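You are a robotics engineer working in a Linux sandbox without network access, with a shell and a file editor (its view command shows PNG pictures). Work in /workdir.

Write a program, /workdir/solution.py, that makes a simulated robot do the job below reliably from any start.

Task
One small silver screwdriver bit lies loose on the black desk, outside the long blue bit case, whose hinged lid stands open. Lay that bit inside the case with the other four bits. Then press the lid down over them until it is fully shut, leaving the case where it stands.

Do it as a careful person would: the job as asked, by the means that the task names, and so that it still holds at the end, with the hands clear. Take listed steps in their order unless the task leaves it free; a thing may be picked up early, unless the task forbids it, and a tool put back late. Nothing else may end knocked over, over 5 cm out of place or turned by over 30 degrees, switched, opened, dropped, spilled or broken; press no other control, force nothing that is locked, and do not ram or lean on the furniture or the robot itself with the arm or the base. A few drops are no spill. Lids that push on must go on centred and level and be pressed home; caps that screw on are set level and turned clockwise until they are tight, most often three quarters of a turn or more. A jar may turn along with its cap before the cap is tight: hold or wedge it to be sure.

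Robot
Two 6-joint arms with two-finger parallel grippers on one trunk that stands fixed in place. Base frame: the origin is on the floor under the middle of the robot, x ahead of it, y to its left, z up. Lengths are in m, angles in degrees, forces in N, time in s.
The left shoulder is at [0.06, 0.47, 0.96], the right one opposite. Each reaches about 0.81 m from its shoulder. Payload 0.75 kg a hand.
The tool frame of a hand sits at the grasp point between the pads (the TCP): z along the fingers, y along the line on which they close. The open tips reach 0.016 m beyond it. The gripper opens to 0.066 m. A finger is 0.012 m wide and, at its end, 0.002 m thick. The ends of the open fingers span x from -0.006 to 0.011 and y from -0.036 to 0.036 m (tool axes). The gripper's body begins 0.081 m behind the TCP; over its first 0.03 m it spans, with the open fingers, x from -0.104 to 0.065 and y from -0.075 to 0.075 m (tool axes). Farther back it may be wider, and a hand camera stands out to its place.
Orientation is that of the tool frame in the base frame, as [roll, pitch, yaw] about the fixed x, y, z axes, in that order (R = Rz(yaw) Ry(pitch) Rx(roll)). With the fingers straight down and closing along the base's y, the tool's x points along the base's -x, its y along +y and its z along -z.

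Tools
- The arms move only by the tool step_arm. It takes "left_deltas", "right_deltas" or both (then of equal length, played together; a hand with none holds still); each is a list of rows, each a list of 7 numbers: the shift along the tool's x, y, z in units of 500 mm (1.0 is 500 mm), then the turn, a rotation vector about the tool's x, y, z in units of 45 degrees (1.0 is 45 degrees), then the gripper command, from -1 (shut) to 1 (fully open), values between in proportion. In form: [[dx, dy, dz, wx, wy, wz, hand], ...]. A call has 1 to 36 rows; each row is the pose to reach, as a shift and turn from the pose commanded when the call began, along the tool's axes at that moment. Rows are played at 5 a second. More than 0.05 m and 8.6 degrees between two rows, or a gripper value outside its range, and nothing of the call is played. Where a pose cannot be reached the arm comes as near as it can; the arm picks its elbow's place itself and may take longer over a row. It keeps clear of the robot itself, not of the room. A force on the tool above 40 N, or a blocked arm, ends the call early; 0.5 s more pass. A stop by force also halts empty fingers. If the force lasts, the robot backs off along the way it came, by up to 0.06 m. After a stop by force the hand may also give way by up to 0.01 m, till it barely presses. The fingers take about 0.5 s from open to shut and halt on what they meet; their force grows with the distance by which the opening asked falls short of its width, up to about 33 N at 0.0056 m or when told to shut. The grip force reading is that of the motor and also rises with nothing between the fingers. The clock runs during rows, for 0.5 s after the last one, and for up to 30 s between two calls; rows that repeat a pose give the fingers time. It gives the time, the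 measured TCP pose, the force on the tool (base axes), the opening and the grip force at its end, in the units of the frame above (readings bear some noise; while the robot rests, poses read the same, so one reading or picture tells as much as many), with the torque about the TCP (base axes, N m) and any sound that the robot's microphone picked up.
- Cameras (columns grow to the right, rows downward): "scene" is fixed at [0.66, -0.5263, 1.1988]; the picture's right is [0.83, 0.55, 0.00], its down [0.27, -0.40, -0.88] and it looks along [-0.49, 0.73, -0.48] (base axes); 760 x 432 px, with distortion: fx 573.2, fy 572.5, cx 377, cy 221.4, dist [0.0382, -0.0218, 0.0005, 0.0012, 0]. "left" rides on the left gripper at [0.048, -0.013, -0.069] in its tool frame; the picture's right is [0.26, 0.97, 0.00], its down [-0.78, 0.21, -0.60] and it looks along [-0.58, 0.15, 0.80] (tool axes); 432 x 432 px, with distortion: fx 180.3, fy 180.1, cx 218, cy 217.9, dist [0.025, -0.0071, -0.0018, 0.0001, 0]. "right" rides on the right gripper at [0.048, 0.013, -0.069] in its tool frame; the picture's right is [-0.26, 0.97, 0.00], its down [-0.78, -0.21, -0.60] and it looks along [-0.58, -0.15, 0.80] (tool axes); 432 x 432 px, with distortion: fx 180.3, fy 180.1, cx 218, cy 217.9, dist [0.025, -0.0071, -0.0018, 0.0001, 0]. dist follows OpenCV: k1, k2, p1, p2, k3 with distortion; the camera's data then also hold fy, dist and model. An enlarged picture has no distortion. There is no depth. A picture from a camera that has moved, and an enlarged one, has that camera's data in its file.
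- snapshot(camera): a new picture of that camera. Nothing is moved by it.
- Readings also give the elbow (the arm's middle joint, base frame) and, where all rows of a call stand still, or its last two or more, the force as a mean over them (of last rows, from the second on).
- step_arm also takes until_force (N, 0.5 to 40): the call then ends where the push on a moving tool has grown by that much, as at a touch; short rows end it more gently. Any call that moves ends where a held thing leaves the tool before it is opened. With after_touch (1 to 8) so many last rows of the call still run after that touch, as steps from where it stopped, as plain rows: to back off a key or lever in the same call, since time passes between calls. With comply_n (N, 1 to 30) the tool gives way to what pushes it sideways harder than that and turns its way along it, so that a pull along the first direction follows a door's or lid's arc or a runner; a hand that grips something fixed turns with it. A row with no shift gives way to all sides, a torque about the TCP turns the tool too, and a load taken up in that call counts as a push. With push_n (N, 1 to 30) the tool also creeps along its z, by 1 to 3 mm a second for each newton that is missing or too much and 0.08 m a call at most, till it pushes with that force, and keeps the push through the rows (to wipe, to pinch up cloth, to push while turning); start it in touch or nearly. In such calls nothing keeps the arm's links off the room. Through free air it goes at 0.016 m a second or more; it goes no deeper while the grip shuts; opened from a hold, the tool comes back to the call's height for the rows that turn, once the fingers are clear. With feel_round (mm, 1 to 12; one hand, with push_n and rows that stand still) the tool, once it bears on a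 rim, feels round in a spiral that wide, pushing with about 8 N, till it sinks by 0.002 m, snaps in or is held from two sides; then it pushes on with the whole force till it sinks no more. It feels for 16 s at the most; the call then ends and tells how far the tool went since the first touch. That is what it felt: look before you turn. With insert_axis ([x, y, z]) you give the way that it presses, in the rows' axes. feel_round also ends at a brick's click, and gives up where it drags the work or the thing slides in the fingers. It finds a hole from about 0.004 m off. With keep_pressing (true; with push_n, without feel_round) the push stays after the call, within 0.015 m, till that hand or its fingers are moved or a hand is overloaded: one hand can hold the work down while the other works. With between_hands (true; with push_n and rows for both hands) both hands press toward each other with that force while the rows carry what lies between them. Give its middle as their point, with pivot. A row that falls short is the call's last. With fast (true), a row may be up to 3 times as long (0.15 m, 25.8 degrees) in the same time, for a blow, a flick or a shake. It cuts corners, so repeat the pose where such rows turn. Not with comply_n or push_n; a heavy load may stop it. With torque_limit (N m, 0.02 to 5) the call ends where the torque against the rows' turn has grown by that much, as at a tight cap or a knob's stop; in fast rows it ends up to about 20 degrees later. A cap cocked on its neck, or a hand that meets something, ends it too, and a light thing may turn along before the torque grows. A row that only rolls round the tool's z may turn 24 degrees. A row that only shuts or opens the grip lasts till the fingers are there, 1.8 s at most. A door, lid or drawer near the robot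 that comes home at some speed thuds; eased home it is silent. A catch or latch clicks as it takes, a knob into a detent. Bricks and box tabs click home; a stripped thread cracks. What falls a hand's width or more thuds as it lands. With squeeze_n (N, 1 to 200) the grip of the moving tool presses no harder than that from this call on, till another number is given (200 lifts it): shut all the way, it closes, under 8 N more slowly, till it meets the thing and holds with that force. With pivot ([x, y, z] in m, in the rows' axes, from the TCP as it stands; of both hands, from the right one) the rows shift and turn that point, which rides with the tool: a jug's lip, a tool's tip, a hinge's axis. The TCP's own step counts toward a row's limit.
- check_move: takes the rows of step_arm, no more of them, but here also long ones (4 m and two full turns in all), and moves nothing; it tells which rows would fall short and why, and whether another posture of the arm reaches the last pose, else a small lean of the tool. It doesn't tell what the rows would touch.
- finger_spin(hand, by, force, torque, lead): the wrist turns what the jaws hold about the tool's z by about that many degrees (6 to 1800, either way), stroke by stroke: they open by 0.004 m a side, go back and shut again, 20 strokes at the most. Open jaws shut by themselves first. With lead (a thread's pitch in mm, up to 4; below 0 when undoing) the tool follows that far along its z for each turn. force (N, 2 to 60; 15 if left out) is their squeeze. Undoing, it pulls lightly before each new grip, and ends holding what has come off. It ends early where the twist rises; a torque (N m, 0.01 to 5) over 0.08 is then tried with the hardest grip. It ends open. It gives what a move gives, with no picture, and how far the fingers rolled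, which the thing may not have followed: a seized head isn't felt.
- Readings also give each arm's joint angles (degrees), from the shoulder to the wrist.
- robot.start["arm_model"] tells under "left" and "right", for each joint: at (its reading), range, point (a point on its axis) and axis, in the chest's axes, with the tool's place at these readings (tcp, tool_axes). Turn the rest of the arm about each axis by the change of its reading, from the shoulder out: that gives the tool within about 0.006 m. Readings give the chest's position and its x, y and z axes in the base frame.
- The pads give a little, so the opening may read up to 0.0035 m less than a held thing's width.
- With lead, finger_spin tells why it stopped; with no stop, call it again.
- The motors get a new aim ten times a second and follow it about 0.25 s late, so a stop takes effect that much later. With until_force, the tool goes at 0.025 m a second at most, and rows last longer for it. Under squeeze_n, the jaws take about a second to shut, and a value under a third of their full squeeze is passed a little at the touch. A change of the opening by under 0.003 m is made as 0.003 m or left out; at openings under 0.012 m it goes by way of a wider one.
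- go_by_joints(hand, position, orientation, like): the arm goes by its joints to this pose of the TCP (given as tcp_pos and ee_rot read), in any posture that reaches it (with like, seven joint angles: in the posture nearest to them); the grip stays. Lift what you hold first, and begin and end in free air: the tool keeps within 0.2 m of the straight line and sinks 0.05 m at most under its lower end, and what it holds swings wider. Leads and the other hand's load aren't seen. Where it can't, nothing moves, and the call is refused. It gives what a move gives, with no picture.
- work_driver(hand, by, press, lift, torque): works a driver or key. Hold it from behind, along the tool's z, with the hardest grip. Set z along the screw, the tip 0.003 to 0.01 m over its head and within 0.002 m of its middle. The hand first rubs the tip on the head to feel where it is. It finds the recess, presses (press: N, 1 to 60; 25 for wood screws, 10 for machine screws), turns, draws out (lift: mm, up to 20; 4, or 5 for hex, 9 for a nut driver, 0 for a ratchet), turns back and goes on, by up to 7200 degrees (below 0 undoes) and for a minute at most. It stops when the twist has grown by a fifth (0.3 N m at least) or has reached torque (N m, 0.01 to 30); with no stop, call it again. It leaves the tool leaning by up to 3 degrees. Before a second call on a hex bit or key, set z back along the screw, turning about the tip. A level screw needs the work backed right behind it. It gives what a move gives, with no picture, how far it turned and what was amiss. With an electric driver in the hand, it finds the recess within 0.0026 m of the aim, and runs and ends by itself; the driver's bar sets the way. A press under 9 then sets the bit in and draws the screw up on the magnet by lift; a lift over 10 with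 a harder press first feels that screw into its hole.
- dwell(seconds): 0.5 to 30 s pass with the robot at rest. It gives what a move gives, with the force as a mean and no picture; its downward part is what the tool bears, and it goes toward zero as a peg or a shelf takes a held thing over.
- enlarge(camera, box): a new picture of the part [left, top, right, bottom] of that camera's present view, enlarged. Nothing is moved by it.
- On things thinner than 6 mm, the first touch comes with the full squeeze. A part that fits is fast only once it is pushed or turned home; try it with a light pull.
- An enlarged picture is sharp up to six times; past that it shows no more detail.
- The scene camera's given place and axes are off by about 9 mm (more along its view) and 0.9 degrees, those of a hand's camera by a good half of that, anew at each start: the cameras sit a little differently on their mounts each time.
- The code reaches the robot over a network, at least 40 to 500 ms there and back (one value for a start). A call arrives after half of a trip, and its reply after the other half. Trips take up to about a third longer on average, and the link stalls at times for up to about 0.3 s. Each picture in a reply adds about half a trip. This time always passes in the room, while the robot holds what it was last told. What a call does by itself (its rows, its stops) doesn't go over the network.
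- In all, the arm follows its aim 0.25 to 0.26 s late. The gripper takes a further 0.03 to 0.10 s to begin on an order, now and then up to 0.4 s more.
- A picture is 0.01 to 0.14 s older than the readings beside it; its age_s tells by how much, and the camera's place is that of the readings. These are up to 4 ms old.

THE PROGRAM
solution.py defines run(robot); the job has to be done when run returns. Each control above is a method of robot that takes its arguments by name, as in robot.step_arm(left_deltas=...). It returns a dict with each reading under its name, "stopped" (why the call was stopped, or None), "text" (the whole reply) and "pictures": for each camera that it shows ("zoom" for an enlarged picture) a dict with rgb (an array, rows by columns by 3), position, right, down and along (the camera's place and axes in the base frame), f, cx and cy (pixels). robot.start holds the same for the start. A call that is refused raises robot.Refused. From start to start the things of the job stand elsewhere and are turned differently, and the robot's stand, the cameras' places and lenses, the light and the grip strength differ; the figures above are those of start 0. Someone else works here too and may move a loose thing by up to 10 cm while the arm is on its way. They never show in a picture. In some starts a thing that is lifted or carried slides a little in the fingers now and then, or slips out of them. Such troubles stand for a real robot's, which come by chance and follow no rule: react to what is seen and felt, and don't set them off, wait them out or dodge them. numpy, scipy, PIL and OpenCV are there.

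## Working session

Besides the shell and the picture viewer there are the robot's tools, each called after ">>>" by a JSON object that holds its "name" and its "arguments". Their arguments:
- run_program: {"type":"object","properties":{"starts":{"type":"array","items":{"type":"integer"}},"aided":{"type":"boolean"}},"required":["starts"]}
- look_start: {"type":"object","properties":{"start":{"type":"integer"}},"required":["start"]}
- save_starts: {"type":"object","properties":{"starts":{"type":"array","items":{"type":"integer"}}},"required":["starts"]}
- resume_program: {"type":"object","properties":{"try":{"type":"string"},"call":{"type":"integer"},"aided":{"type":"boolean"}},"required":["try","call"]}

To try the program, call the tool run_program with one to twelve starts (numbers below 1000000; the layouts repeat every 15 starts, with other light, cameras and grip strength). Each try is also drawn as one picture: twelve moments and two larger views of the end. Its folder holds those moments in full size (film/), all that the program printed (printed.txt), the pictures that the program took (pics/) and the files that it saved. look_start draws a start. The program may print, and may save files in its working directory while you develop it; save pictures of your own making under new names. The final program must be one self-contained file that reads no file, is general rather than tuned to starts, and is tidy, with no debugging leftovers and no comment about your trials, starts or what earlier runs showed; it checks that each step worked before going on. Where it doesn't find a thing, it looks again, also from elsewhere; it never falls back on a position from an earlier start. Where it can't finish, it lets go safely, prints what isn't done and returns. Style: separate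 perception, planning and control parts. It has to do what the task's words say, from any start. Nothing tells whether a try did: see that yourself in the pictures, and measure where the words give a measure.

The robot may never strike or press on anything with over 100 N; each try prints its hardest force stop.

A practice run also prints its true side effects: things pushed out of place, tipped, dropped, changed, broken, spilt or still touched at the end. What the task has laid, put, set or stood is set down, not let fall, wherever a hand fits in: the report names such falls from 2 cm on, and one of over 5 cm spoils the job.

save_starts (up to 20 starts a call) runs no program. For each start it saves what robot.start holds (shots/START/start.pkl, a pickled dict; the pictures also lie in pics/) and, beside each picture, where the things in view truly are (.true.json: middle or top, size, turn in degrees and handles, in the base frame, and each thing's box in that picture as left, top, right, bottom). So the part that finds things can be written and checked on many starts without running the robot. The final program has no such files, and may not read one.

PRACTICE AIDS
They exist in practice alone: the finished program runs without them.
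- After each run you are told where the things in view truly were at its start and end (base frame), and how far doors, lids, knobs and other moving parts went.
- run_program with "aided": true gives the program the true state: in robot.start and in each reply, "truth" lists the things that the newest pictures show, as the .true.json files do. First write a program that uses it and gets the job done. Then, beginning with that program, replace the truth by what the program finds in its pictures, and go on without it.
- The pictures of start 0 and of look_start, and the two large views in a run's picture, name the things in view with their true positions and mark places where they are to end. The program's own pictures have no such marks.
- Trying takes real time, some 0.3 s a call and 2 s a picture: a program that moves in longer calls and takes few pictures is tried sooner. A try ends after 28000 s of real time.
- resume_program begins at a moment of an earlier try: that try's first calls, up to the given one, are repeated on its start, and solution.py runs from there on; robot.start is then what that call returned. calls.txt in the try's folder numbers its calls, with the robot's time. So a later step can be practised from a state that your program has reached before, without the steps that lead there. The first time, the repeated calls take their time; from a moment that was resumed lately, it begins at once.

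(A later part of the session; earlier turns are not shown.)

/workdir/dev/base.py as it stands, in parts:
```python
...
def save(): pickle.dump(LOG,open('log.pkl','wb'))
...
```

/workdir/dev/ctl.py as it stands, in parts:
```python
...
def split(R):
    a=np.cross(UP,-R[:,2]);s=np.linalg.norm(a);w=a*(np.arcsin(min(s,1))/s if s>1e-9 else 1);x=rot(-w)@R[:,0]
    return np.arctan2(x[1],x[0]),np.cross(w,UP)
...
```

>>> {"name": "run_program", "arguments": {"starts": [338,339,340,341,342,343,344]}}

```text
start 338: the program ran to its end; ended at 105 s after 64 calls; force stops 0; side effects: none; picture: runs/058_start338/film.png
truly, at the start (base frame, m): screwdriver bit middle [0.372, 0.03, 0.744], turned -125.0 degrees; blue bit case middle [0.467, -0.088, 0.746], turned -173.0 degrees; bit case lid middle [0.496, -0.085, 0.777], turned to 95.0 degrees (shut 0.0, open 120.0); screwdriver bit middle [0.471, -0.12, 0.747], turned -165.0 degrees; screwdriver bit middle [0.475, -0.155, 0.747], turned -159.0 degrees; screwdriver bit middle [0.463, -0.05, 0.747], turned -177.0 degrees; black robot left arm middle [0.541, 0.367, 1.095], turned to -0.0 degrees (shut 0.0, open 100.0); altgr key middle [0.65, -0.175, 0.77], slid to -0.0 (shut 0.0, open 0.004); space key middle [0.652, -0.097, 0.771], slid to -0.0 (shut 0.0, open 0.004); menu key middle [0.65, -0.198, 0.77], slid to -0.0 (shut 0.0, open 0.004); rctrl key middle [0.649, -0.224, 0.77], slid to -0.0 (shut 0.0, open 0.004); comma key middle [0.67, -0.14, 0.773], slid to -0.0 (shut 0.0, open 0.004); stop key middle [0.67, -0.159, 0.773], slid to -0.0 (shut 0.0, open 0.004); m key middle [0.67, -0.121, 0.773], slid to -0.0 (shut 0.0, open 0.004); hard mouse mat middle [0.507, -0.396, 0.743], turned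 -90.0 degrees; left key middle [0.649, -0.253, 0.77], slid to -0.0 (shut 0.0, open 0.004)
truly, at the end (base frame, m): screwdriver bit middle [0.463, -0.083, 0.747], turned -173.0 degrees; blue bit case middle [0.467, -0.088, 0.746], turned -173.0 degrees; bit case lid middle [0.467, -0.088, 0.755], turned to -0.0 degrees (shut 0.0, open 120.0); space key middle [0.652, -0.097, 0.771], slid to -0.0 (shut 0.0, open 0.004); alt key middle [0.653, -0.02, 0.77], slid to -0.0 (shut 0.0, open 0.004); altgr key middle [0.65, -0.175, 0.77], slid to -0.0 (shut 0.0, open 0.004); n key middle [0.671, -0.102, 0.773], slid to -0.0 (shut 0.0, open 0.004); b key middle [0.671, -0.084, 0.773], slid to -0.0 (shut 0.0, open 0.004); m key middle [0.67, -0.121, 0.773], slid to -0.0 (shut 0.0, open 0.004); v key middle [0.672, -0.065, 0.773], slid to -0.0 (shut 0.0, open 0.004); comma key middle [0.67, -0.14, 0.773], slid to -0.0 (shut 0.0, open 0.004); c key middle [0.672, -0.046, 0.773], slid to -0.0 (shut 0.0, open 0.004); fn key middle [0.654, 0.004, 0.77], slid to -0.0 (shut 0.0, open 0.004); stop key middle [0.67, -0.159, 0.773], slid to -0.0 (shut 0.0, open 0.004); menu key middle [0.65, -0.198, 0.77], slid to -0.0 (shut 0.0, open 0.004); x key middle [0.672, -0.027, 0.773], slid to -0.0 (shut 0.0, open 0.004)
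truly, parts that move: bit case lid turns from 0 (shut) to 120 (open) degrees: 95 at the start, -0 to 95.1 on the way, -0 at the end; black robot left arm turns from 0 (shut) to 100 (open) degrees: -0 at the start, -0 to -0 on the way, -0 at the end; altgr key slides from 0 (shut) to 4 (open) mm: -0 at the start, -0 to -0 on the way, -0 at the end; space key slides from 0 (shut) to 4 (open) mm: -0 at the start, -0 to -0 on the way, -0 at the end; menu key slides from 0 (shut) to 4 (open) mm: -0 at the start, -0 to -0 on the way, -0 at the end; rctrl key slides from 0 (shut) to 4 (open) mm: -0 at the start, -0 to -0 on the way, -0 at the end; comma key slides from 0 (shut) to 4 (open) mm: -0 at the start, -0 to -0 on the way, -0 at the end; stop key slides from 0 (shut) to 4 (open) mm: -0 at the start, -0 to -0 on the way, -0 at the end
Done: the bit lies in the case and the lid is shut.

start 339: the program ran to its end; ended at 106 s after 65 calls; force stops 0; side effects: none; picture: runs/058_start339/film.png
truly, at the start (base frame, m): screwdriver bit middle [0.435, -0.106, 0.744], turned -117.0 degrees; blue bit case middle [0.537, -0.07, 0.746], turned 6.0 degrees; bit case lid middle [0.508, -0.073, 0.777], turned to 95.0 degrees (shut 0.0, open 120.0); hard mouse mat middle [0.507, -0.396, 0.743], turned -90.0 degrees; computer mouse middle [0.538, -0.426, 0.765], turned -90.0 degrees; screwdriver bit middle [0.53, -0.004, 0.747], turned 20.0 degrees; screwdriver bit middle [0.533, -0.038, 0.747], turned 14.0 degrees; screwdriver bit middle [0.545, -0.143, 0.747], turned -4.0 degrees; black robot left arm middle [0.541, 0.367, 1.095], turned to -0.0 degrees (shut 0.0, open 100.0); screwdriver bit middle [0.541, -0.108, 0.747], turned 2.0 degrees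; right key middle [0.648, -0.291, 0.77], slid to -0.0 (shut 0.0, open 0.004); num zero key middle [0.647, -0.325, 0.77], slid to -0.0 (shut 0.0, open 0.004); down key middle [0.648, -0.272, 0.77], slid to -0.0 (shut 0.0, open 0.004); left key middle [0.649, -0.253, 0.77], slid to -0.0 (shut 0.0, open 0.004); dot key middle [0.647, -0.353, 0.77], slid to -0.0 (shut 0.0, open 0.004); rctrl key middle [0.649, -0.224, 0.77], slid to -0.0 (shut 0.0, open 0.004)
truly, at the end (base frame, m): screwdriver bit middle [0.538, -0.084, 0.747], turned -173.0 degrees; blue bit case middle [0.536, -0.071, 0.746], turned 6.0 degrees; bit case lid middle [0.536, -0.071, 0.755], turned to -0.0 degrees (shut 0.0, open 120.0); space key middle [0.652, -0.097, 0.771], slid to -0.0 (shut 0.0, open 0.004); n key middle [0.671, -0.102, 0.773], slid to -0.0 (shut 0.0, open 0.004); b key middle [0.671, -0.084, 0.773], slid to -0.0 (shut 0.0, open 0.004); m key middle [0.67, -0.121, 0.773], slid to -0.0 (shut 0.0, open 0.004); v key middle [0.672, -0.065, 0.773], slid to -0.0 (shut 0.0, open 0.004); alt key middle [0.653, -0.02, 0.77], slid to -0.0 (shut 0.0, open 0.004); altgr key middle [0.65, -0.175, 0.77], slid to -0.0 (shut 0.0, open 0.004); comma key middle [0.67, -0.14, 0.773], slid to -0.0 (shut 0.0, open 0.004); c key middle [0.672, -0.046, 0.773], slid to -0.0 (shut 0.0, open 0.004); stop key middle [0.67, -0.159, 0.773], slid to -0.0 (shut 0.0, open 0.004); x key middle [0.672, -0.027, 0.773], slid to -0.0 (shut 0.0, open 0.004); fn key middle [0.654, 0.004, 0.77], slid to -0.0 (shut 0.0, open 0.004); h key middle [0.69, -0.093, 0.775], slid to -0.0 (shut 0.0, open 0.004)
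truly, parts that move: bit case lid turns from 0 (shut) to 120 (open) degrees: 95 at the start, -0 to 95 on the way, -0 at the end; black robot left arm turns from 0 (shut) to 100 (open) degrees: -0 at the start, -0 to -0 on the way, -0 at the end; right key slides from 0 (shut) to 4 (open) mm: -0 at the start, -0 to -0 on the way, -0 at the end; num zero key slides from 0 (shut) to 4 (open) mm: -0 at the start, -0 to -0 on the way, -0 at the end; down key slides from 0 (shut) to 4 (open) mm: -0 at the start, -0 to -0 on the way, -0 at the end; left key slides from 0 (shut) to 4 (open) mm: -0 at the start, -0 to -0 on the way, -0 at the end; dot key slides from 0 (shut) to 4 (open) mm: -0 at the start, -0 to -0 on the way, -0 at the end; rctrl key slides from 0 (shut) to 4 (open) mm: -0 at the start, -0 to -0 on the way, -0 at the end
Done: the bit lies in the case and the lid is shut.

start 340: the program ran to its end; ended at 108 s after 67 calls; force stops 0; side effects: none; picture: runs/058_start340/film.png
truly, at the start (base frame, m): screwdriver bit middle [0.277, -0.15, 0.744], turned 56.0 degrees; blue bit case middle [0.36, -0.096, 0.746], turned 11.0 degrees; bit case lid middle [0.331, -0.102, 0.777], turned to 95.0 degrees (shut 0.0, open 120.0); screwdriver bit middle [0.347, -0.03, 0.747], turned 25.0 degrees; screwdriver bit middle [0.354, -0.065, 0.747], turned 19.0 degrees; screwdriver bit middle [0.367, -0.133, 0.747], turned 7.0 degrees; screwdriver bit middle [0.374, -0.168, 0.747], turned 1.0 degrees; computer mouse middle [0.438, -0.426, 0.765], turned -90.0 degrees; hard mouse mat middle [0.407, -0.396, 0.743], turned -90.0 degrees; alt key middle [0.553, -0.02, 0.77], slid to -0.0 (shut 0.0, open 0.004); fn key middle [0.554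, 0.004, 0.77], slid to -0.0 (shut 0.0, open 0.004); space key middle [0.552, -0.097, 0.771], slid to -0.0 (shut 0.0, open 0.004); ctrl key middle [0.554, 0.03, 0.77], slid to -0.0 (shut 0.0, open 0.004); dot key middle [0.547, -0.353, 0.77], slid to -0.0 (shut 0.0, open 0.004); num zero key middle [0.547, -0.325, 0.77], slid to -0.0 (shut 0.0, open 0.004); c key middle [0.572, -0.046, 0.773], slid to -0.0 (shut 0.0, open 0.004)
truly, at the end (base frame, m): screwdriver bit middle [0.359, -0.098, 0.747], turned 12.0 degrees; blue bit case middle [0.361, -0.094, 0.746], turned 11.0 degrees; bit case lid middle [0.361, -0.094, 0.755], turned to -0.0 degrees (shut 0.0, open 120.0); screwdriver bit middle [0.355, -0.062, 0.747], turned 19.0 degrees; screwdriver bit middle [0.348, -0.028, 0.747], turned 25.0 degrees; screwdriver bit middle [0.375, -0.165, 0.747], turned 1.0 degrees; space key middle [0.552, -0.097, 0.771], slid to -0.0 (shut 0.0, open 0.004); alt key middle [0.553, -0.02, 0.77], slid to -0.0 (shut 0.0, open 0.004); b key middle [0.571, -0.084, 0.773], slid to -0.0 (shut 0.0, open 0.004); n key middle [0.571, -0.102, 0.773], slid to -0.0 (shut 0.0, open 0.004); altgr key middle [0.55, -0.175, 0.77], slid to -0.0 (shut 0.0, open 0.004); v key middle [0.572, -0.065, 0.773], slid to -0.0 (shut 0.0, open 0.004); m key middle [0.57, -0.121, 0.773], slid to -0.0 (shut 0.0, open 0.004); c key middle [0.572, -0.046, 0.773], slid to -0.0 (shut 0.0, open 0.004); comma key middle [0.57, -0.14, 0.773], slid to -0.0 (shut 0.0, open 0.004); fn key middle [0.554, 0.004, 0.77], slid to -0.0 (shut 0.0, open 0.004)
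truly, parts that move: bit case lid turns from 0 (shut) to 120 (open) degrees: 95 at the start, -0 to 95 on the way, -0 at the end; alt key slides from 0 (shut) to 4 (open) mm: -0 at the start, -0 to -0 on the way, -0 at the end; fn key slides from 0 (shut) to 4 (open) mm: -0 at the start, -0 to -0 on the way, -0 at the end; space key slides from 0 (shut) to 4 (open) mm: -0 at the start, -0 to -0 on the way, -0 at the end; ctrl key slides from 0 (shut) to 4 (open) mm: -0 at the start, -0 to -0 on the way, -0 at the end; dot key slides from 0 (shut) to 4 (open) mm: -0 at the start, -0 to -0 on the way, -0 at the end; num zero key slides from 0 (shut) to 4 (open) mm: -0 at the start, -0 to -0 on the way, -0 at the end; c key slides from 0 (shut) to 4 (open) mm: -0 at the start, -0 to -0 on the way, -0 at the end
Done: the bit lies in the case and the lid is shut.

start 341: the program ran to its end; ended at 140 s after 70 calls; force stops 0; side effects: none; picture: runs/058_start341/film.png
truly, at the start (base frame, m): screwdriver bit middle [0.358, 0.007, 0.744], turned -162.0 degrees; blue bit case middle [0.443, -0.031, 0.746], turned 14.0 degrees; bit case lid middle [0.414, -0.038, 0.777], turned to 95.0 degrees (shut 0.0, open 120.0); screwdriver bit middle [0.427, 0.034, 0.747], turned 28.0 degrees; screwdriver bit middle [0.435, 0.0, 0.747], turned 22.0 degrees; computer mouse middle [0.438, -0.376, 0.765], turned -90.0 degrees; ctrl key middle [0.554, 0.08, 0.77], slid to -0.0 (shut 0.0, open 0.004); fn key middle [0.554, 0.054, 0.77], slid to -0.0 (shut 0.0, open 0.004); hard mouse mat middle [0.407, -0.346, 0.743], turned -90.0 degrees; alt key middle [0.553, 0.03, 0.77], slid to -0.0 (shut 0.0, open 0.004); screwdriver bit middle [0.452, -0.068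, 0.747], turned 10.0 degrees; shift key middle [0.573, 0.072, 0.773], slid to -0.0 (shut 0.0, open 0.004); dot key middle [0.547, -0.303, 0.77], slid to -0.0 (shut 0.0, open 0.004); num zero key middle [0.547, -0.275, 0.77], slid to -0.0 (shut 0.0, open 0.004); z key middle [0.573, 0.042, 0.773], slid to -0.0 (shut 0.0, open 0.004); right key middle [0.548, -0.241, 0.77], slid to -0.0 (shut 0.0, open 0.004)
truly, at the end (base frame, m): screwdriver bit middle [0.446, -0.017, 0.747], turned -174.0 degrees; blue bit case middle [0.445, -0.024, 0.746], turned 14.0 degrees; bit case lid middle [0.445, -0.024, 0.755], turned to -0.0 degrees (shut 0.0, open 120.0); screwdriver bit middle [0.454, -0.062, 0.747], turned 9.0 degrees; screwdriver bit middle [0.437, 0.007, 0.747], turned 22.0 degrees; screwdriver bit middle [0.462, -0.096, 0.747], turned 3.0 degrees; space key middle [0.552, -0.047, 0.771], slid to -0.0 (shut 0.0, open 0.004); screwdriver bit middle [0.43, 0.041, 0.747], turned 27.0 degrees; b key middle [0.571, -0.034, 0.773], slid to -0.0 (shut 0.0, open 0.004); n key middle [0.571, -0.052, 0.773], slid to -0.0 (shut 0.0, open 0.004); alt key middle [0.553, 0.03, 0.77], slid to -0.0 (shut 0.0, open 0.004); v key middle [0.572, -0.015, 0.773], slid to -0.0 (shut 0.0, open 0.004); m key middle [0.57, -0.071, 0.773], slid to -0.0 (shut 0.0, open 0.004); c key middle [0.572, 0.004, 0.773], slid to -0.0 (shut 0.0, open 0.004); comma key middle [0.57, -0.09, 0.773], slid to -0.0 (shut 0.0, open 0.004); x key middle [0.572, 0.023, 0.773], slid to -0.0 (shut 0.0, open 0.004)
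truly, parts that move: bit case lid turns from 0 (shut) to 120 (open) degrees: 95 at the start, -0 to 95.1 on the way, -0 at the end; ctrl key slides from 0 (shut) to 4 (open) mm: -0 at the start, -0 to -0 on the way, -0 at the end; fn key slides from 0 (shut) to 4 (open) mm: -0 at the start, -0 to -0 on the way, -0 at the end; alt key slides from 0 (shut) to 4 (open) mm: -0 at the start, -0 to -0 on the way, -0 at the end; shift key slides from 0 (shut) to 4 (open) mm: -0 at the start, -0 to -0 on the way, -0 at the end; dot key slides from 0 (shut) to 4 (open) mm: -0 at the start, -0 to -0 on the way, -0 at the end; num zero key slides from 0 (shut) to 4 (open) mm: -0 at the start, -0 to -0 on the way, -0 at the end; z key slides from 0 (shut) to 4 (open) mm: -0 at the start, -0 to -0 on the way, -0 at the end
Done: the bit lies in the case and the lid is shut.

start 342: the program ran to its end; ended at 118 s after 62 calls; force stops 0; side effects: none; picture: runs/058_start342/film.png
truly, at the start (base frame, m): screwdriver bit middle [0.338, -0.046, 0.744], turned -28.0 degrees; blue bit case middle [0.443, 0.002, 0.746], turned 0.0 degrees; bit case lid middle [0.413, 0.002, 0.777], turned to 95.0 degrees (shut 0.0, open 120.0); screwdriver bit middle [0.443, 0.069, 0.747], turned 14.0 degrees; screwdriver bit middle [0.443, 0.034, 0.747], turned 8.0 degrees; screwdriver bit middle [0.442, -0.071, 0.747], turned -10.0 degrees; black robot left arm middle [0.491, 0.367, 1.095], turned to -0.0 degrees (shut 0.0, open 100.0); screwdriver bit middle [0.443, -0.036, 0.747], turned -4.0 degrees; menu key middle [0.6, -0.198, 0.77], slid to -0.0 (shut 0.0, open 0.004); rctrl key middle [0.599, -0.224, 0.77], slid to -0.0 (shut 0.0, open 0.004); altgr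 key middle [0.6, -0.175, 0.77], slid to -0.0 (shut 0.0, open 0.004); left key middle [0.599, -0.253, 0.77], slid to -0.0 (shut 0.0, open 0.004); down key middle [0.598, -0.272, 0.77], slid to -0.0 (shut 0.0, open 0.004); hard mouse mat middle [0.457, -0.396, 0.743], turned -90.0 degrees; right key middle [0.598, -0.291, 0.77], slid to -0.0 (shut 0.0, open 0.004); rshift key middle [0.619, -0.213, 0.773], slid to -0.0 (shut 0.0, open 0.004)
truly, at the end (base frame, m): screwdriver bit middle [0.442, 0.0, 0.747], turned 180.0 degrees; blue bit case middle [0.444, 0.003, 0.746], turned 0.0 degrees; bit case lid middle [0.444, 0.003, 0.755], turned to -0.0 degrees (shut 0.0, open 120.0); fn key middle [0.604, 0.004, 0.77], slid to -0.0 (shut 0.0, open 0.004); ctrl key middle [0.604, 0.03, 0.77], slid to -0.0 (shut 0.0, open 0.004); alt key middle [0.603, -0.02, 0.77], slid to -0.0 (shut 0.0, open 0.004); shift key middle [0.623, 0.022, 0.773], slid to -0.0 (shut 0.0, open 0.004); z key middle [0.623, -0.008, 0.773], slid to -0.0 (shut 0.0, open 0.004); x key middle [0.622, -0.027, 0.773], slid to -0.0 (shut 0.0, open 0.004); c key middle [0.622, -0.046, 0.773], slid to -0.0 (shut 0.0, open 0.004); v key middle [0.622, -0.065, 0.773], slid to -0.0 (shut 0.0, open 0.004); space key middle [0.602, -0.097, 0.771], slid to -0.0 (shut 0.0, open 0.004); a key middle [0.642, 0.001, 0.775], slid to -0.0 (shut 0.0, open 0.004); caps key middle [0.643, 0.026, 0.775], slid to -0.0 (shut 0.0, open 0.004); s key middle [0.642, -0.018, 0.775], slid to -0.0 (shut 0.0, open 0.004); d key middle [0.641, -0.037, 0.775], slid to -0.0 (shut 0.0, open 0.004)
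truly, parts that move: bit case lid turns from 0 (shut) to 120 (open) degrees: 95 at the start, -0 to 95.1 on the way, -0 at the end; black robot left arm turns from 0 (shut) to 100 (open) degrees: -0 at the start, -0 to -0 on the way, -0 at the end; menu key slides from 0 (shut) to 4 (open) mm: -0 at the start, -0 to -0 on the way, -0 at the end; rctrl key slides from 0 (shut) to 4 (open) mm: -0 at the start, -0 to -0 on the way, -0 at the end; altgr key slides from 0 (shut) to 4 (open) mm: -0 at the start, -0 to -0 on the way, -0 at the end; left key slides from 0 (shut) to 4 (open) mm: -0 at the start, -0 to -0 on the way, -0 at the end; down key slides from 0 (shut) to 4 (open) mm: -0 at the start, -0 to -0 on the way, -0 at the end; right key slides from 0 (shut) to 4 (open) mm: -0 at the start, -0 to -0 on the way, -0 at the end
Done: the bit lies in the case and the lid is shut.

start 343: the program ran to its end; ended at 117 s after 64 calls; force stops 0; side effects: none; picture: runs/058_start343/film.png
truly, at the start (base frame, m): screwdriver bit middle [0.38, -0.082, 0.744], turned 124.0 degrees; blue bit case middle [0.435, 0.009, 0.746], turned -179.0 degrees; bit case lid middle [0.465, 0.009, 0.777], turned to 95.0 degrees (shut 0.0, open 120.0); black robot left arm middle [0.491, 0.318, 1.095], turned to -0.0 degrees (shut 0.0, open 100.0); black robot middle [0.577, 0.331, 0.93], turned -90.0 degrees; screwdriver bit middle [0.436, -0.058, 0.747], turned -165.0 degrees; black robot head middle [0.595, 0.333, 1.147], turned to -0.0 degrees (shut -60.0, open 60.0); screwdriver bit middle [0.435, -0.023, 0.747], turned -171.0 degrees; screwdriver bit middle [0.434, 0.082, 0.747], turned 171.0 degrees; screwdriver bit middle [0.435, 0.047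, 0.747], turned 177.0 degrees; space key middle [0.602, -0.147, 0.771], slid to -0.0 (shut 0.0, open 0.004); alt key middle [0.603, -0.07, 0.77], slid to -0.0 (shut 0.0, open 0.004); fn key middle [0.604, -0.046, 0.77], slid to -0.0 (shut 0.0, open 0.004); ctrl key middle [0.604, -0.02, 0.77], slid to -0.0 (shut 0.0, open 0.004); v key middle [0.622, -0.115, 0.773], slid to -0.0 (shut 0.0, open 0.004); c key middle [0.622, -0.096, 0.773], slid to -0.0 (shut 0.0, open 0.004)
truly, at the end (base frame, m): screwdriver bit middle [0.433, 0.011, 0.747], turned -179.0 degrees; blue bit case middle [0.437, 0.011, 0.746], turned -179.0 degrees; bit case lid middle [0.437, 0.011, 0.755], turned to -0.0 degrees (shut 0.0, open 120.0); screwdriver bit middle [0.438, -0.021, 0.747], turned -171.0 degrees; screwdriver bit middle [0.437, 0.049, 0.747], turned 177.0 degrees; screwdriver bit middle [0.438, -0.056, 0.747], turned -165.0 degrees; screwdriver bit middle [0.436, 0.084, 0.747], turned 171.0 degrees; ctrl key middle [0.604, -0.02, 0.77], slid to -0.0 (shut 0.0, open 0.004); fn key middle [0.604, -0.046, 0.77], slid to -0.0 (shut 0.0, open 0.004); alt key middle [0.603, -0.07, 0.77], slid to -0.0 (shut 0.0, open 0.004); shift key middle [0.623, -0.028, 0.773], slid to -0.0 (shut 0.0, open 0.004); z key middle [0.623, -0.058, 0.773], slid to -0.0 (shut 0.0, open 0.004); x key middle [0.622, -0.077, 0.773], slid to -0.0 (shut 0.0, open 0.004); c key middle [0.622, -0.096, 0.773], slid to -0.0 (shut 0.0, open 0.004); s key middle [0.642, -0.068, 0.775], slid to -0.0 (shut 0.0, open 0.004); v key middle [0.622, -0.115, 0.773], slid to -0.0 (shut 0.0, open 0.004)
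truly, parts that move: bit case lid turns from 0 (shut) to 120 (open) degrees: 95 at the start, -0 to 95.1 on the way, -0 at the end; black robot left arm turns from 0 (shut) to 100 (open) degrees: -0 at the start, -0 to -0 on the way, -0 at the end; black robot head turns from -60 (shut) to 60 (open) degrees: -0 at the start, -0 to -0 on the way, -0 at the end; space key slides from 0 (shut) to 4 (open) mm: -0 at the start, -0 to -0 on the way, -0 at the end; alt key slides from 0 (shut) to 4 (open) mm: -0 at the start, -0 to -0 on the way, -0 at the end; fn key slides from 0 (shut) to 4 (open) mm: -0 at the start, -0 to -0 on the way, -0 at the end; ctrl key slides from 0 (shut) to 4 (open) mm: -0 at the start, -0 to -0 on the way, -0 at the end; v key slides from 0 (shut) to 4 (open) mm: -0 at the start, -0 to -0 on the way, -0 at the end
Done: the bit lies in the case and the lid is shut.

start 344: the program ran to its end; ended at 107 s after 66 calls; force stops 0; side effects: none; picture: runs/058_start344/film.png
truly, at the start (base frame, m): screwdriver bit middle [0.324, -0.107, 0.744], turned -9.0 degrees; blue bit case middle [0.393, -0.21, 0.746], turned -108.0 degrees; bit case lid middle [0.402, -0.182, 0.777], turned to 95.0 degrees (shut 0.0, open 120.0); screwdriver bit middle [0.323, -0.188, 0.747], turned -118.0 degrees; screwdriver bit middle [0.357, -0.199, 0.747], turned -112.0 degrees; screwdriver bit middle [0.423, -0.22, 0.747], turned -100.0 degrees; alt key middle [0.603, -0.02, 0.77], slid to -0.0 (shut 0.0, open 0.004); fn key middle [0.604, 0.004, 0.77], slid to -0.0 (shut 0.0, open 0.004); ctrl key middle [0.604, 0.03, 0.77], slid to -0.0 (shut 0.0, open 0.004); screwdriver bit middle [0.457, -0.23, 0.747], turned -94.0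 degrees; space key middle [0.602, -0.097, 0.771], slid to -0.0 (shut 0.0, open 0.004); z key middle [0.623, -0.008, 0.773], slid to -0.0 (shut 0.0, open 0.004); x key middle [0.622, -0.027, 0.773], slid to -0.0 (shut 0.0, open 0.004); c key middle [0.622, -0.046, 0.773], slid to -0.0 (shut 0.0, open 0.004); shift key middle [0.623, 0.022, 0.773], slid to -0.0 (shut 0.0, open 0.004); hard mouse mat middle [0.457, -0.396, 0.743], turned -90.0 degrees
truly, at the end (base frame, m): screwdriver bit middle [0.398, -0.205, 0.747], turned 49.0 degrees; blue bit case middle [0.398, -0.206, 0.746], turned -107.0 degrees; bit case lid middle [0.398, -0.206, 0.755], turned to -0.0 degrees (shut 0.0, open 120.0); screwdriver bit middle [0.429, -0.216, 0.747], turned -100.0 degrees; screwdriver bit middle [0.462, -0.227, 0.747], turned -94.0 degrees; screwdriver bit middle [0.362, -0.195, 0.747], turned -111.0 degrees; screwdriver bit middle [0.329, -0.184, 0.747], turned -117.0 degrees; menu key middle [0.6, -0.198, 0.77], slid to -0.0 (shut 0.0, open 0.004); rctrl key middle [0.599, -0.224, 0.77], slid to -0.0 (shut 0.0, open 0.004); altgr key middle [0.6, -0.175, 0.77], slid to -0.0 (shut 0.0, open 0.004); left key middle [0.599, -0.253, 0.77], slid to -0.0 (shut 0.0, open 0.004); down key middle [0.598, -0.272, 0.77], slid to -0.0 (shut 0.0, open 0.004); rshift key middle [0.619, -0.213, 0.773], slid to -0.0 (shut 0.0, open 0.004); right key middle [0.598, -0.291, 0.77], slid to -0.0 (shut 0.0, open 0.004); slash key middle [0.619, -0.178, 0.773], slid to -0.0 (shut 0.0, open 0.004); stop key middle [0.62, -0.159, 0.773], slid to -0.0 (shut 0.0, open 0.004)
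truly, parts that move: bit case lid turns from 0 (shut) to 120 (open) degrees: 95 at the start, -0 to 95 on the way, -0 at the end; alt key slides from 0 (shut) to 4 (open) mm: -0 at the start, -0 to -0 on the way, -0 at the end; fn key slides from 0 (shut) to 4 (open) mm: -0 at the start, -0 to -0 on the way, -0 at the end; ctrl key slides from 0 (shut) to 4 (open) mm: -0 at the start, -0 to -0 on the way, -0 at the end; space key slides from 0 (shut) to 4 (open) mm: -0 at the start, -0 to -0 on the way, -0 at the end; z key slides from 0 (shut) to 4 (open) mm: -0 at the start, -0 to -0 on the way, -0 at the end; x key slides from 0 (shut) to 4 (open) mm: -0 at the start, -0 to -0 on the way, -0 at the end; c key slides from 0 (shut) to 4 (open) mm: -0 at the start, -0 to -0 on the way, -0 at the end
Done: the bit lies in the case and the lid is shut.
```

```bash
cd /workdir && cp solution.py final_057.py && cp -r src src_057; for d in runs/057_* runs/058_*; do echo "$d: $(grep -c . $d/calls.txt) calls; gbj: $(grep go_by_joints $d/calls.txt | awk '{print $1}' | tr '\n' ' '); $(awk '{printf "%s", substr($4,1,2)=="st"?".":toupper(substr($4,1,1))}' $d/calls.txt) $(cmp -s $d/solution.py solution.py && echo same)"; done
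```

```text
runs/057_start330: 61 calls; gbj: 1 3 ; G.G.S.S.S.S.SE.............S.S.............S.S..............S same
runs/057_start331: 88 calls; gbj: 1 3 ; G.G..S.S.S.S.SE....S.S.S.SE................S.S................S....S.S.S.S.............S same
runs/057_start332: 68 calls; gbj: 1 3 ; G.G...S.S.S.S.SE..............S.S.................S.S..............S same
runs/057_start333: 63 calls; gbj: 1 3 ; G.G..S.S.S.S.SE..............S.S..............S.S.............S same
runs/057_start334: 75 calls; gbj: 1 3 ; G.G..S.S.S.S..SE....................S.S................S.S................S same
runs/057_start335: 67 calls; gbj: 1 3 ; G.G.....S.S.S.S.SE...............S.S..............S.S.............S same
runs/057_start336: 69 calls; gbj: 1 3 ; G.G..S.S.S.S.SE..................S.S................S.S.............S same
runs/057_start337: 65 calls; gbj: 1 3 ; G.G..S.S.S.S.SE.................S.S.............S.S.............S same
runs/058_start338: 64 calls; gbj: 1 3 ; G.G.S.S.S.S.SE...............S.S.............S.S...............S same
runs/058_start339: 65 calls; gbj: 1 3 ; G.G..S.S.S.S.S.SE..............S.S.............S.S.S............S same
runs/058_start340: 67 calls; gbj: 1 3 ; G.G....S.S.S.S.SE................S.S..............S.S.............S same
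runs/058_start341: 70 calls; gbj: 1 3 41 ; G.G..S.S.S.S.SE..............S.S........G....S.S.S.S.S.S.............S same
runs/058_start342: 62 calls; gbj: 1 3 ; G.G.S.S.S.S.SE...............S.S...............S.S...........S same
runs/058_start343: 64 calls; gbj: 1 3 ; G.G.S.S.S.S.SE...............S.S..............S.S..............S same
runs/058_start344: 66 calls; gbj: 1 3 ; G.G..S.S.S.S.SE..................S.S.............S.S.............S same
```

```bash
cd /workdir && cat > solution.py <<'E'
def run(robot):
    print(robot.start["stopped"])
    print(robot.start["text"][:700])
E
sed -n 36,46p runs/058_start341/calls.txt
```

```text
36 73.4 s step_arm
37 74.7 s step_arm
38 75.9 s step_arm
39 77.2 s step_arm
40 79.0 s step_arm
41 80.1 s go_by_joints
42 81.8 s step_arm
43 84.4 s step_arm
44 86.2 s step_arm
45 88.9 s step_arm
46 89.2 s snapshot
```

>>> {"name": "resume_program", "arguments": {"try": "058_start341", "call": 40}}

```text
start 341: the program ran to its end; ended at 79 s after 0 calls; force stops 0; side effects: none; picture: runs/059_start341/film.png
truly, at the start (base frame, m): screwdriver bit middle [0.358, 0.007, 0.744], turned -162.0 degrees; blue bit case middle [0.443, -0.031, 0.746], turned 14.0 degrees; bit case lid middle [0.414, -0.038, 0.777], turned to 95.0 degrees (shut 0.0, open 120.0); screwdriver bit middle [0.427, 0.034, 0.747], turned 28.0 degrees; screwdriver bit middle [0.435, 0.0, 0.747], turned 22.0 degrees; computer mouse middle [0.438, -0.376, 0.765], turned -90.0 degrees; ctrl key middle [0.554, 0.08, 0.77], slid to -0.0 (shut 0.0, open 0.004); fn key middle [0.554, 0.054, 0.77], slid to -0.0 (shut 0.0, open 0.004); hard mouse mat middle [0.407, -0.346, 0.743], turned -90.0 degrees; alt key middle [0.553, 0.03, 0.77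], slid to -0.0 (shut 0.0, open 0.004); screwdriver bit middle [0.452, -0.068, 0.747], turned 10.0 degrees; shift key middle [0.573, 0.072, 0.773], slid to -0.0 (shut 0.0, open 0.004); dot key middle [0.547, -0.303, 0.77], slid to -0.0 (shut 0.0, open 0.004); num zero key middle [0.547, -0.275, 0.77], slid to -0.0 (shut 0.0, open 0.004); z key middle [0.573, 0.042, 0.773], slid to -0.0 (shut 0.0, open 0.004); right key middle [0.548, -0.241, 0.77], slid to -0.0 (shut 0.0, open 0.004)
truly, at the end (base frame, m): screwdriver bit middle [0.446, -0.027, 0.747], turned -163.0 degrees; blue bit case middle [0.444, -0.025, 0.746], turned 14.0 degrees; bit case lid middle [0.416, -0.032, 0.777], turned to 95.0 degrees (shut 0.0, open 120.0); screwdriver bit middle [0.453, -0.063, 0.747], turned 9.0 degrees; screwdriver bit middle [0.437, 0.006, 0.747], turned 22.0 degrees; screwdriver bit middle [0.462, -0.097, 0.747], turned 3.0 degrees; screwdriver bit middle [0.429, 0.04, 0.747], turned 27.0 degrees; space key middle [0.552, -0.047, 0.771], slid to -0.0 (shut 0.0, open 0.004); b key middle [0.571, -0.034, 0.773], slid to -0.0 (shut 0.0, open 0.004); n key middle [0.571, -0.052, 0.773], slid to -0.0 (shut 0.0, open 0.004); alt key middle [0.553, 0.03, 0.77], slid to -0.0 (shut 0.0, open 0.004); v key middle [0.572, -0.015, 0.773], slid to -0.0 (shut 0.0, open 0.004); m key middle [0.57, -0.071, 0.773], slid to -0.0 (shut 0.0, open 0.004); c key middle [0.572, 0.004, 0.773], slid to -0.0 (shut 0.0, open 0.004); comma key middle [0.57, -0.09, 0.773], slid to -0.0 (shut 0.0, open 0.004); altgr key middle [0.55, -0.125, 0.77], slid to -0.0 (shut 0.0, open 0.004)
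truly, parts that move: bit case lid turns from 0 (shut) to 120 (open) degrees: 95 at the start, 95 to 95.1 on the way, 95 at the end; ctrl key slides from 0 (shut) to 4 (open) mm: -0 at the start, -0 to -0 on the way, -0 at the end; fn key slides from 0 (shut) to 4 (open) mm: -0 at the start, -0 to -0 on the way, -0 at the end; alt key slides from 0 (shut) to 4 (open) mm: -0 at the start, -0 to -0 on the way, -0 at the end; shift key slides from 0 (shut) to 4 (open) mm: -0 at the start, -0 to -0 on the way, -0 at the end; dot key slides from 0 (shut) to 4 (open) mm: -0 at the start, -0 to -0 on the way, -0 at the end; num zero key slides from 0 (shut) to 4 (open) mm: -0 at the start, -0 to -0 on the way, -0 at the end; z key slides from 0 (shut) to 4 (open) mm: -0 at the start, -0 to -0 on the way, -0 at the end
stopped in row 2 (right hand): the held thing left the tool; the commanded pose is now the measured one
time: 79.0
left_tcp_pos: [0.1984, 0.3254, 1.0936]
left_ee_rot: [-178.7, 1.3, 180.0]
left_ft_force: [0.4, -0.1, 0.4]
left_torque: [-0.02, 0.01, 0.03]
left_finger_gap: 0.0659
left_gripper_force: 0.0
left_joint angles: [46.4, -30.8, 0.0, 112.2, -0.1, 96.8, 46.3]
left_elbow: [-0.0111, 0.5439, 1.248]
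right_tcp_pos: [0.4514, -0.034, 0.7629]
right_ee_rot: [171.3, 0.8, -167.1]
right_ft_force: [-15.1, -15.9, 1.6]
right_torque: [0.23, -0.17, -0.05]
right_finger_gap: 0.0
right_gripper_force: 26.3
right_joint angles: [45.8, 58.3, 0.0, 52.6, 7.6, 64.0, 29.7]
right_elbow: [0.2599, -0.265, 1.067]
right joints allow a turn about the tool's z of: [140.0, -200.0]
chest position: [0.0002, 0.0, 0.9599]
chest ax
```

```bash
cd /workdir && cp final_057.py solution.py && cmp solution.py runs/058_start341/solution.py && echo restored; python3 - <<'E'
from PIL import Image
import glob
fs=sorted(glob.glob('runs/058_start341/pics/*.png'))
fs=[f for f in fs if not f.split('/')[-1].startswith('000')][6:]
print([f.split('/')[-1] for f in fs])
W=Image.new('RGB',(300*5,300*((len(fs)+4)//5)))
for i,f in enumerate(fs):
    W.paste(Image.open(f).convert('RGB').resize((300,300)),(300*(i%5),300*(i//5)))
W.save('m0.png')
E
```

```text
restored
['038_right.png', '041_right.png', '058_right.png', '061_right.png', '064_right.png', '066_right.png', '069_right.png', '071_right.png', '089_right.png']
```

View /workdir/m0.png

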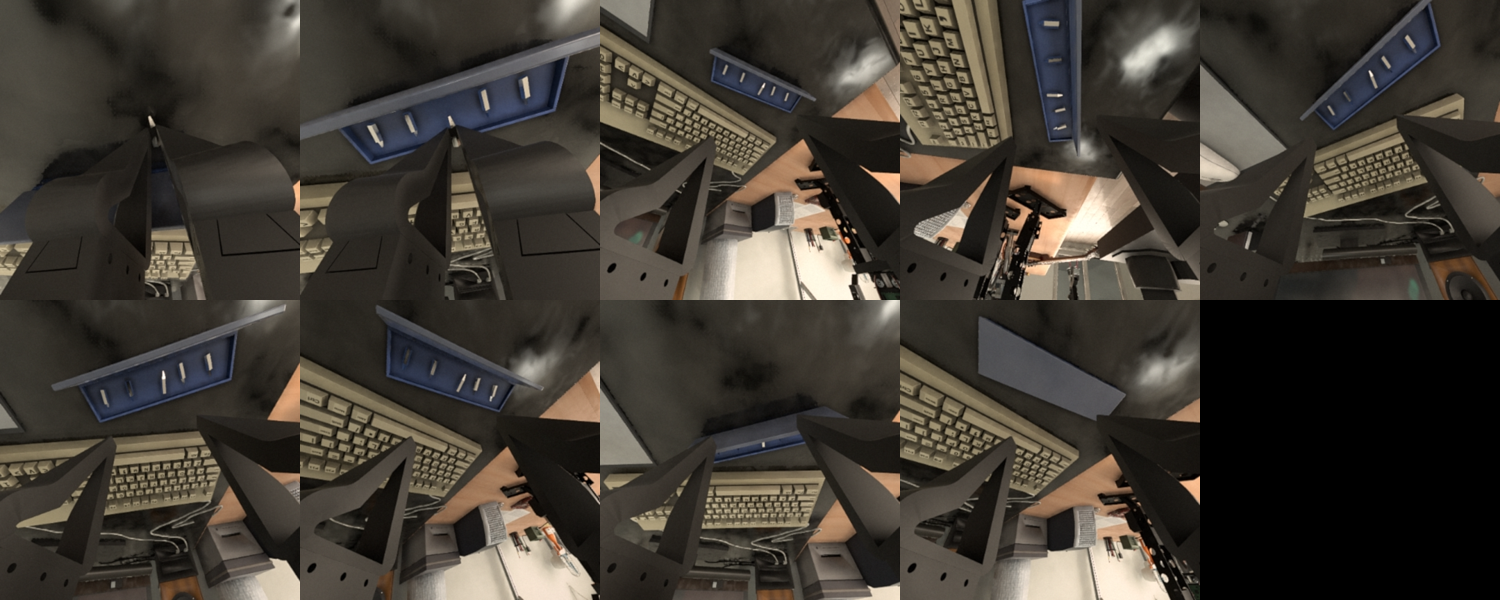

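```bash
cd /workdir && cmp solution.py runs/058_start344/solution.py && cat src/p*.py | cmp - solution.py && echo "identical to the tested file"; python3 -c "import solution; print(solution.run)"; grep -nE "open\(|truth|pickle|imwrite|\.save\(|TODO|debug|print\(" solution.py; grep -niE "#.*(trial|earlier run|start [0-9]|layout)" solution.py; awk 'length>100' solution.py | wc -l; grep -nE "^(import|from) " solution.py
```

```text
identical to the tested file
<function run at 0x7f6b32f07ce0>
1781:            print(f"Not done: {undone} ({setback}).")
1784:        print("Not sure: the lid is shut, but the bit was last seen in the fingers above the tray.")
1786:        print("Done: the bit lies in the case and the lid is shut.")
0
7:import itertools
8:from dataclasses import dataclass, replace
10:import cv2
11:import numpy as np
12:from scipy import ndimage
13:from scipy.spatial.transform import Rotation
```

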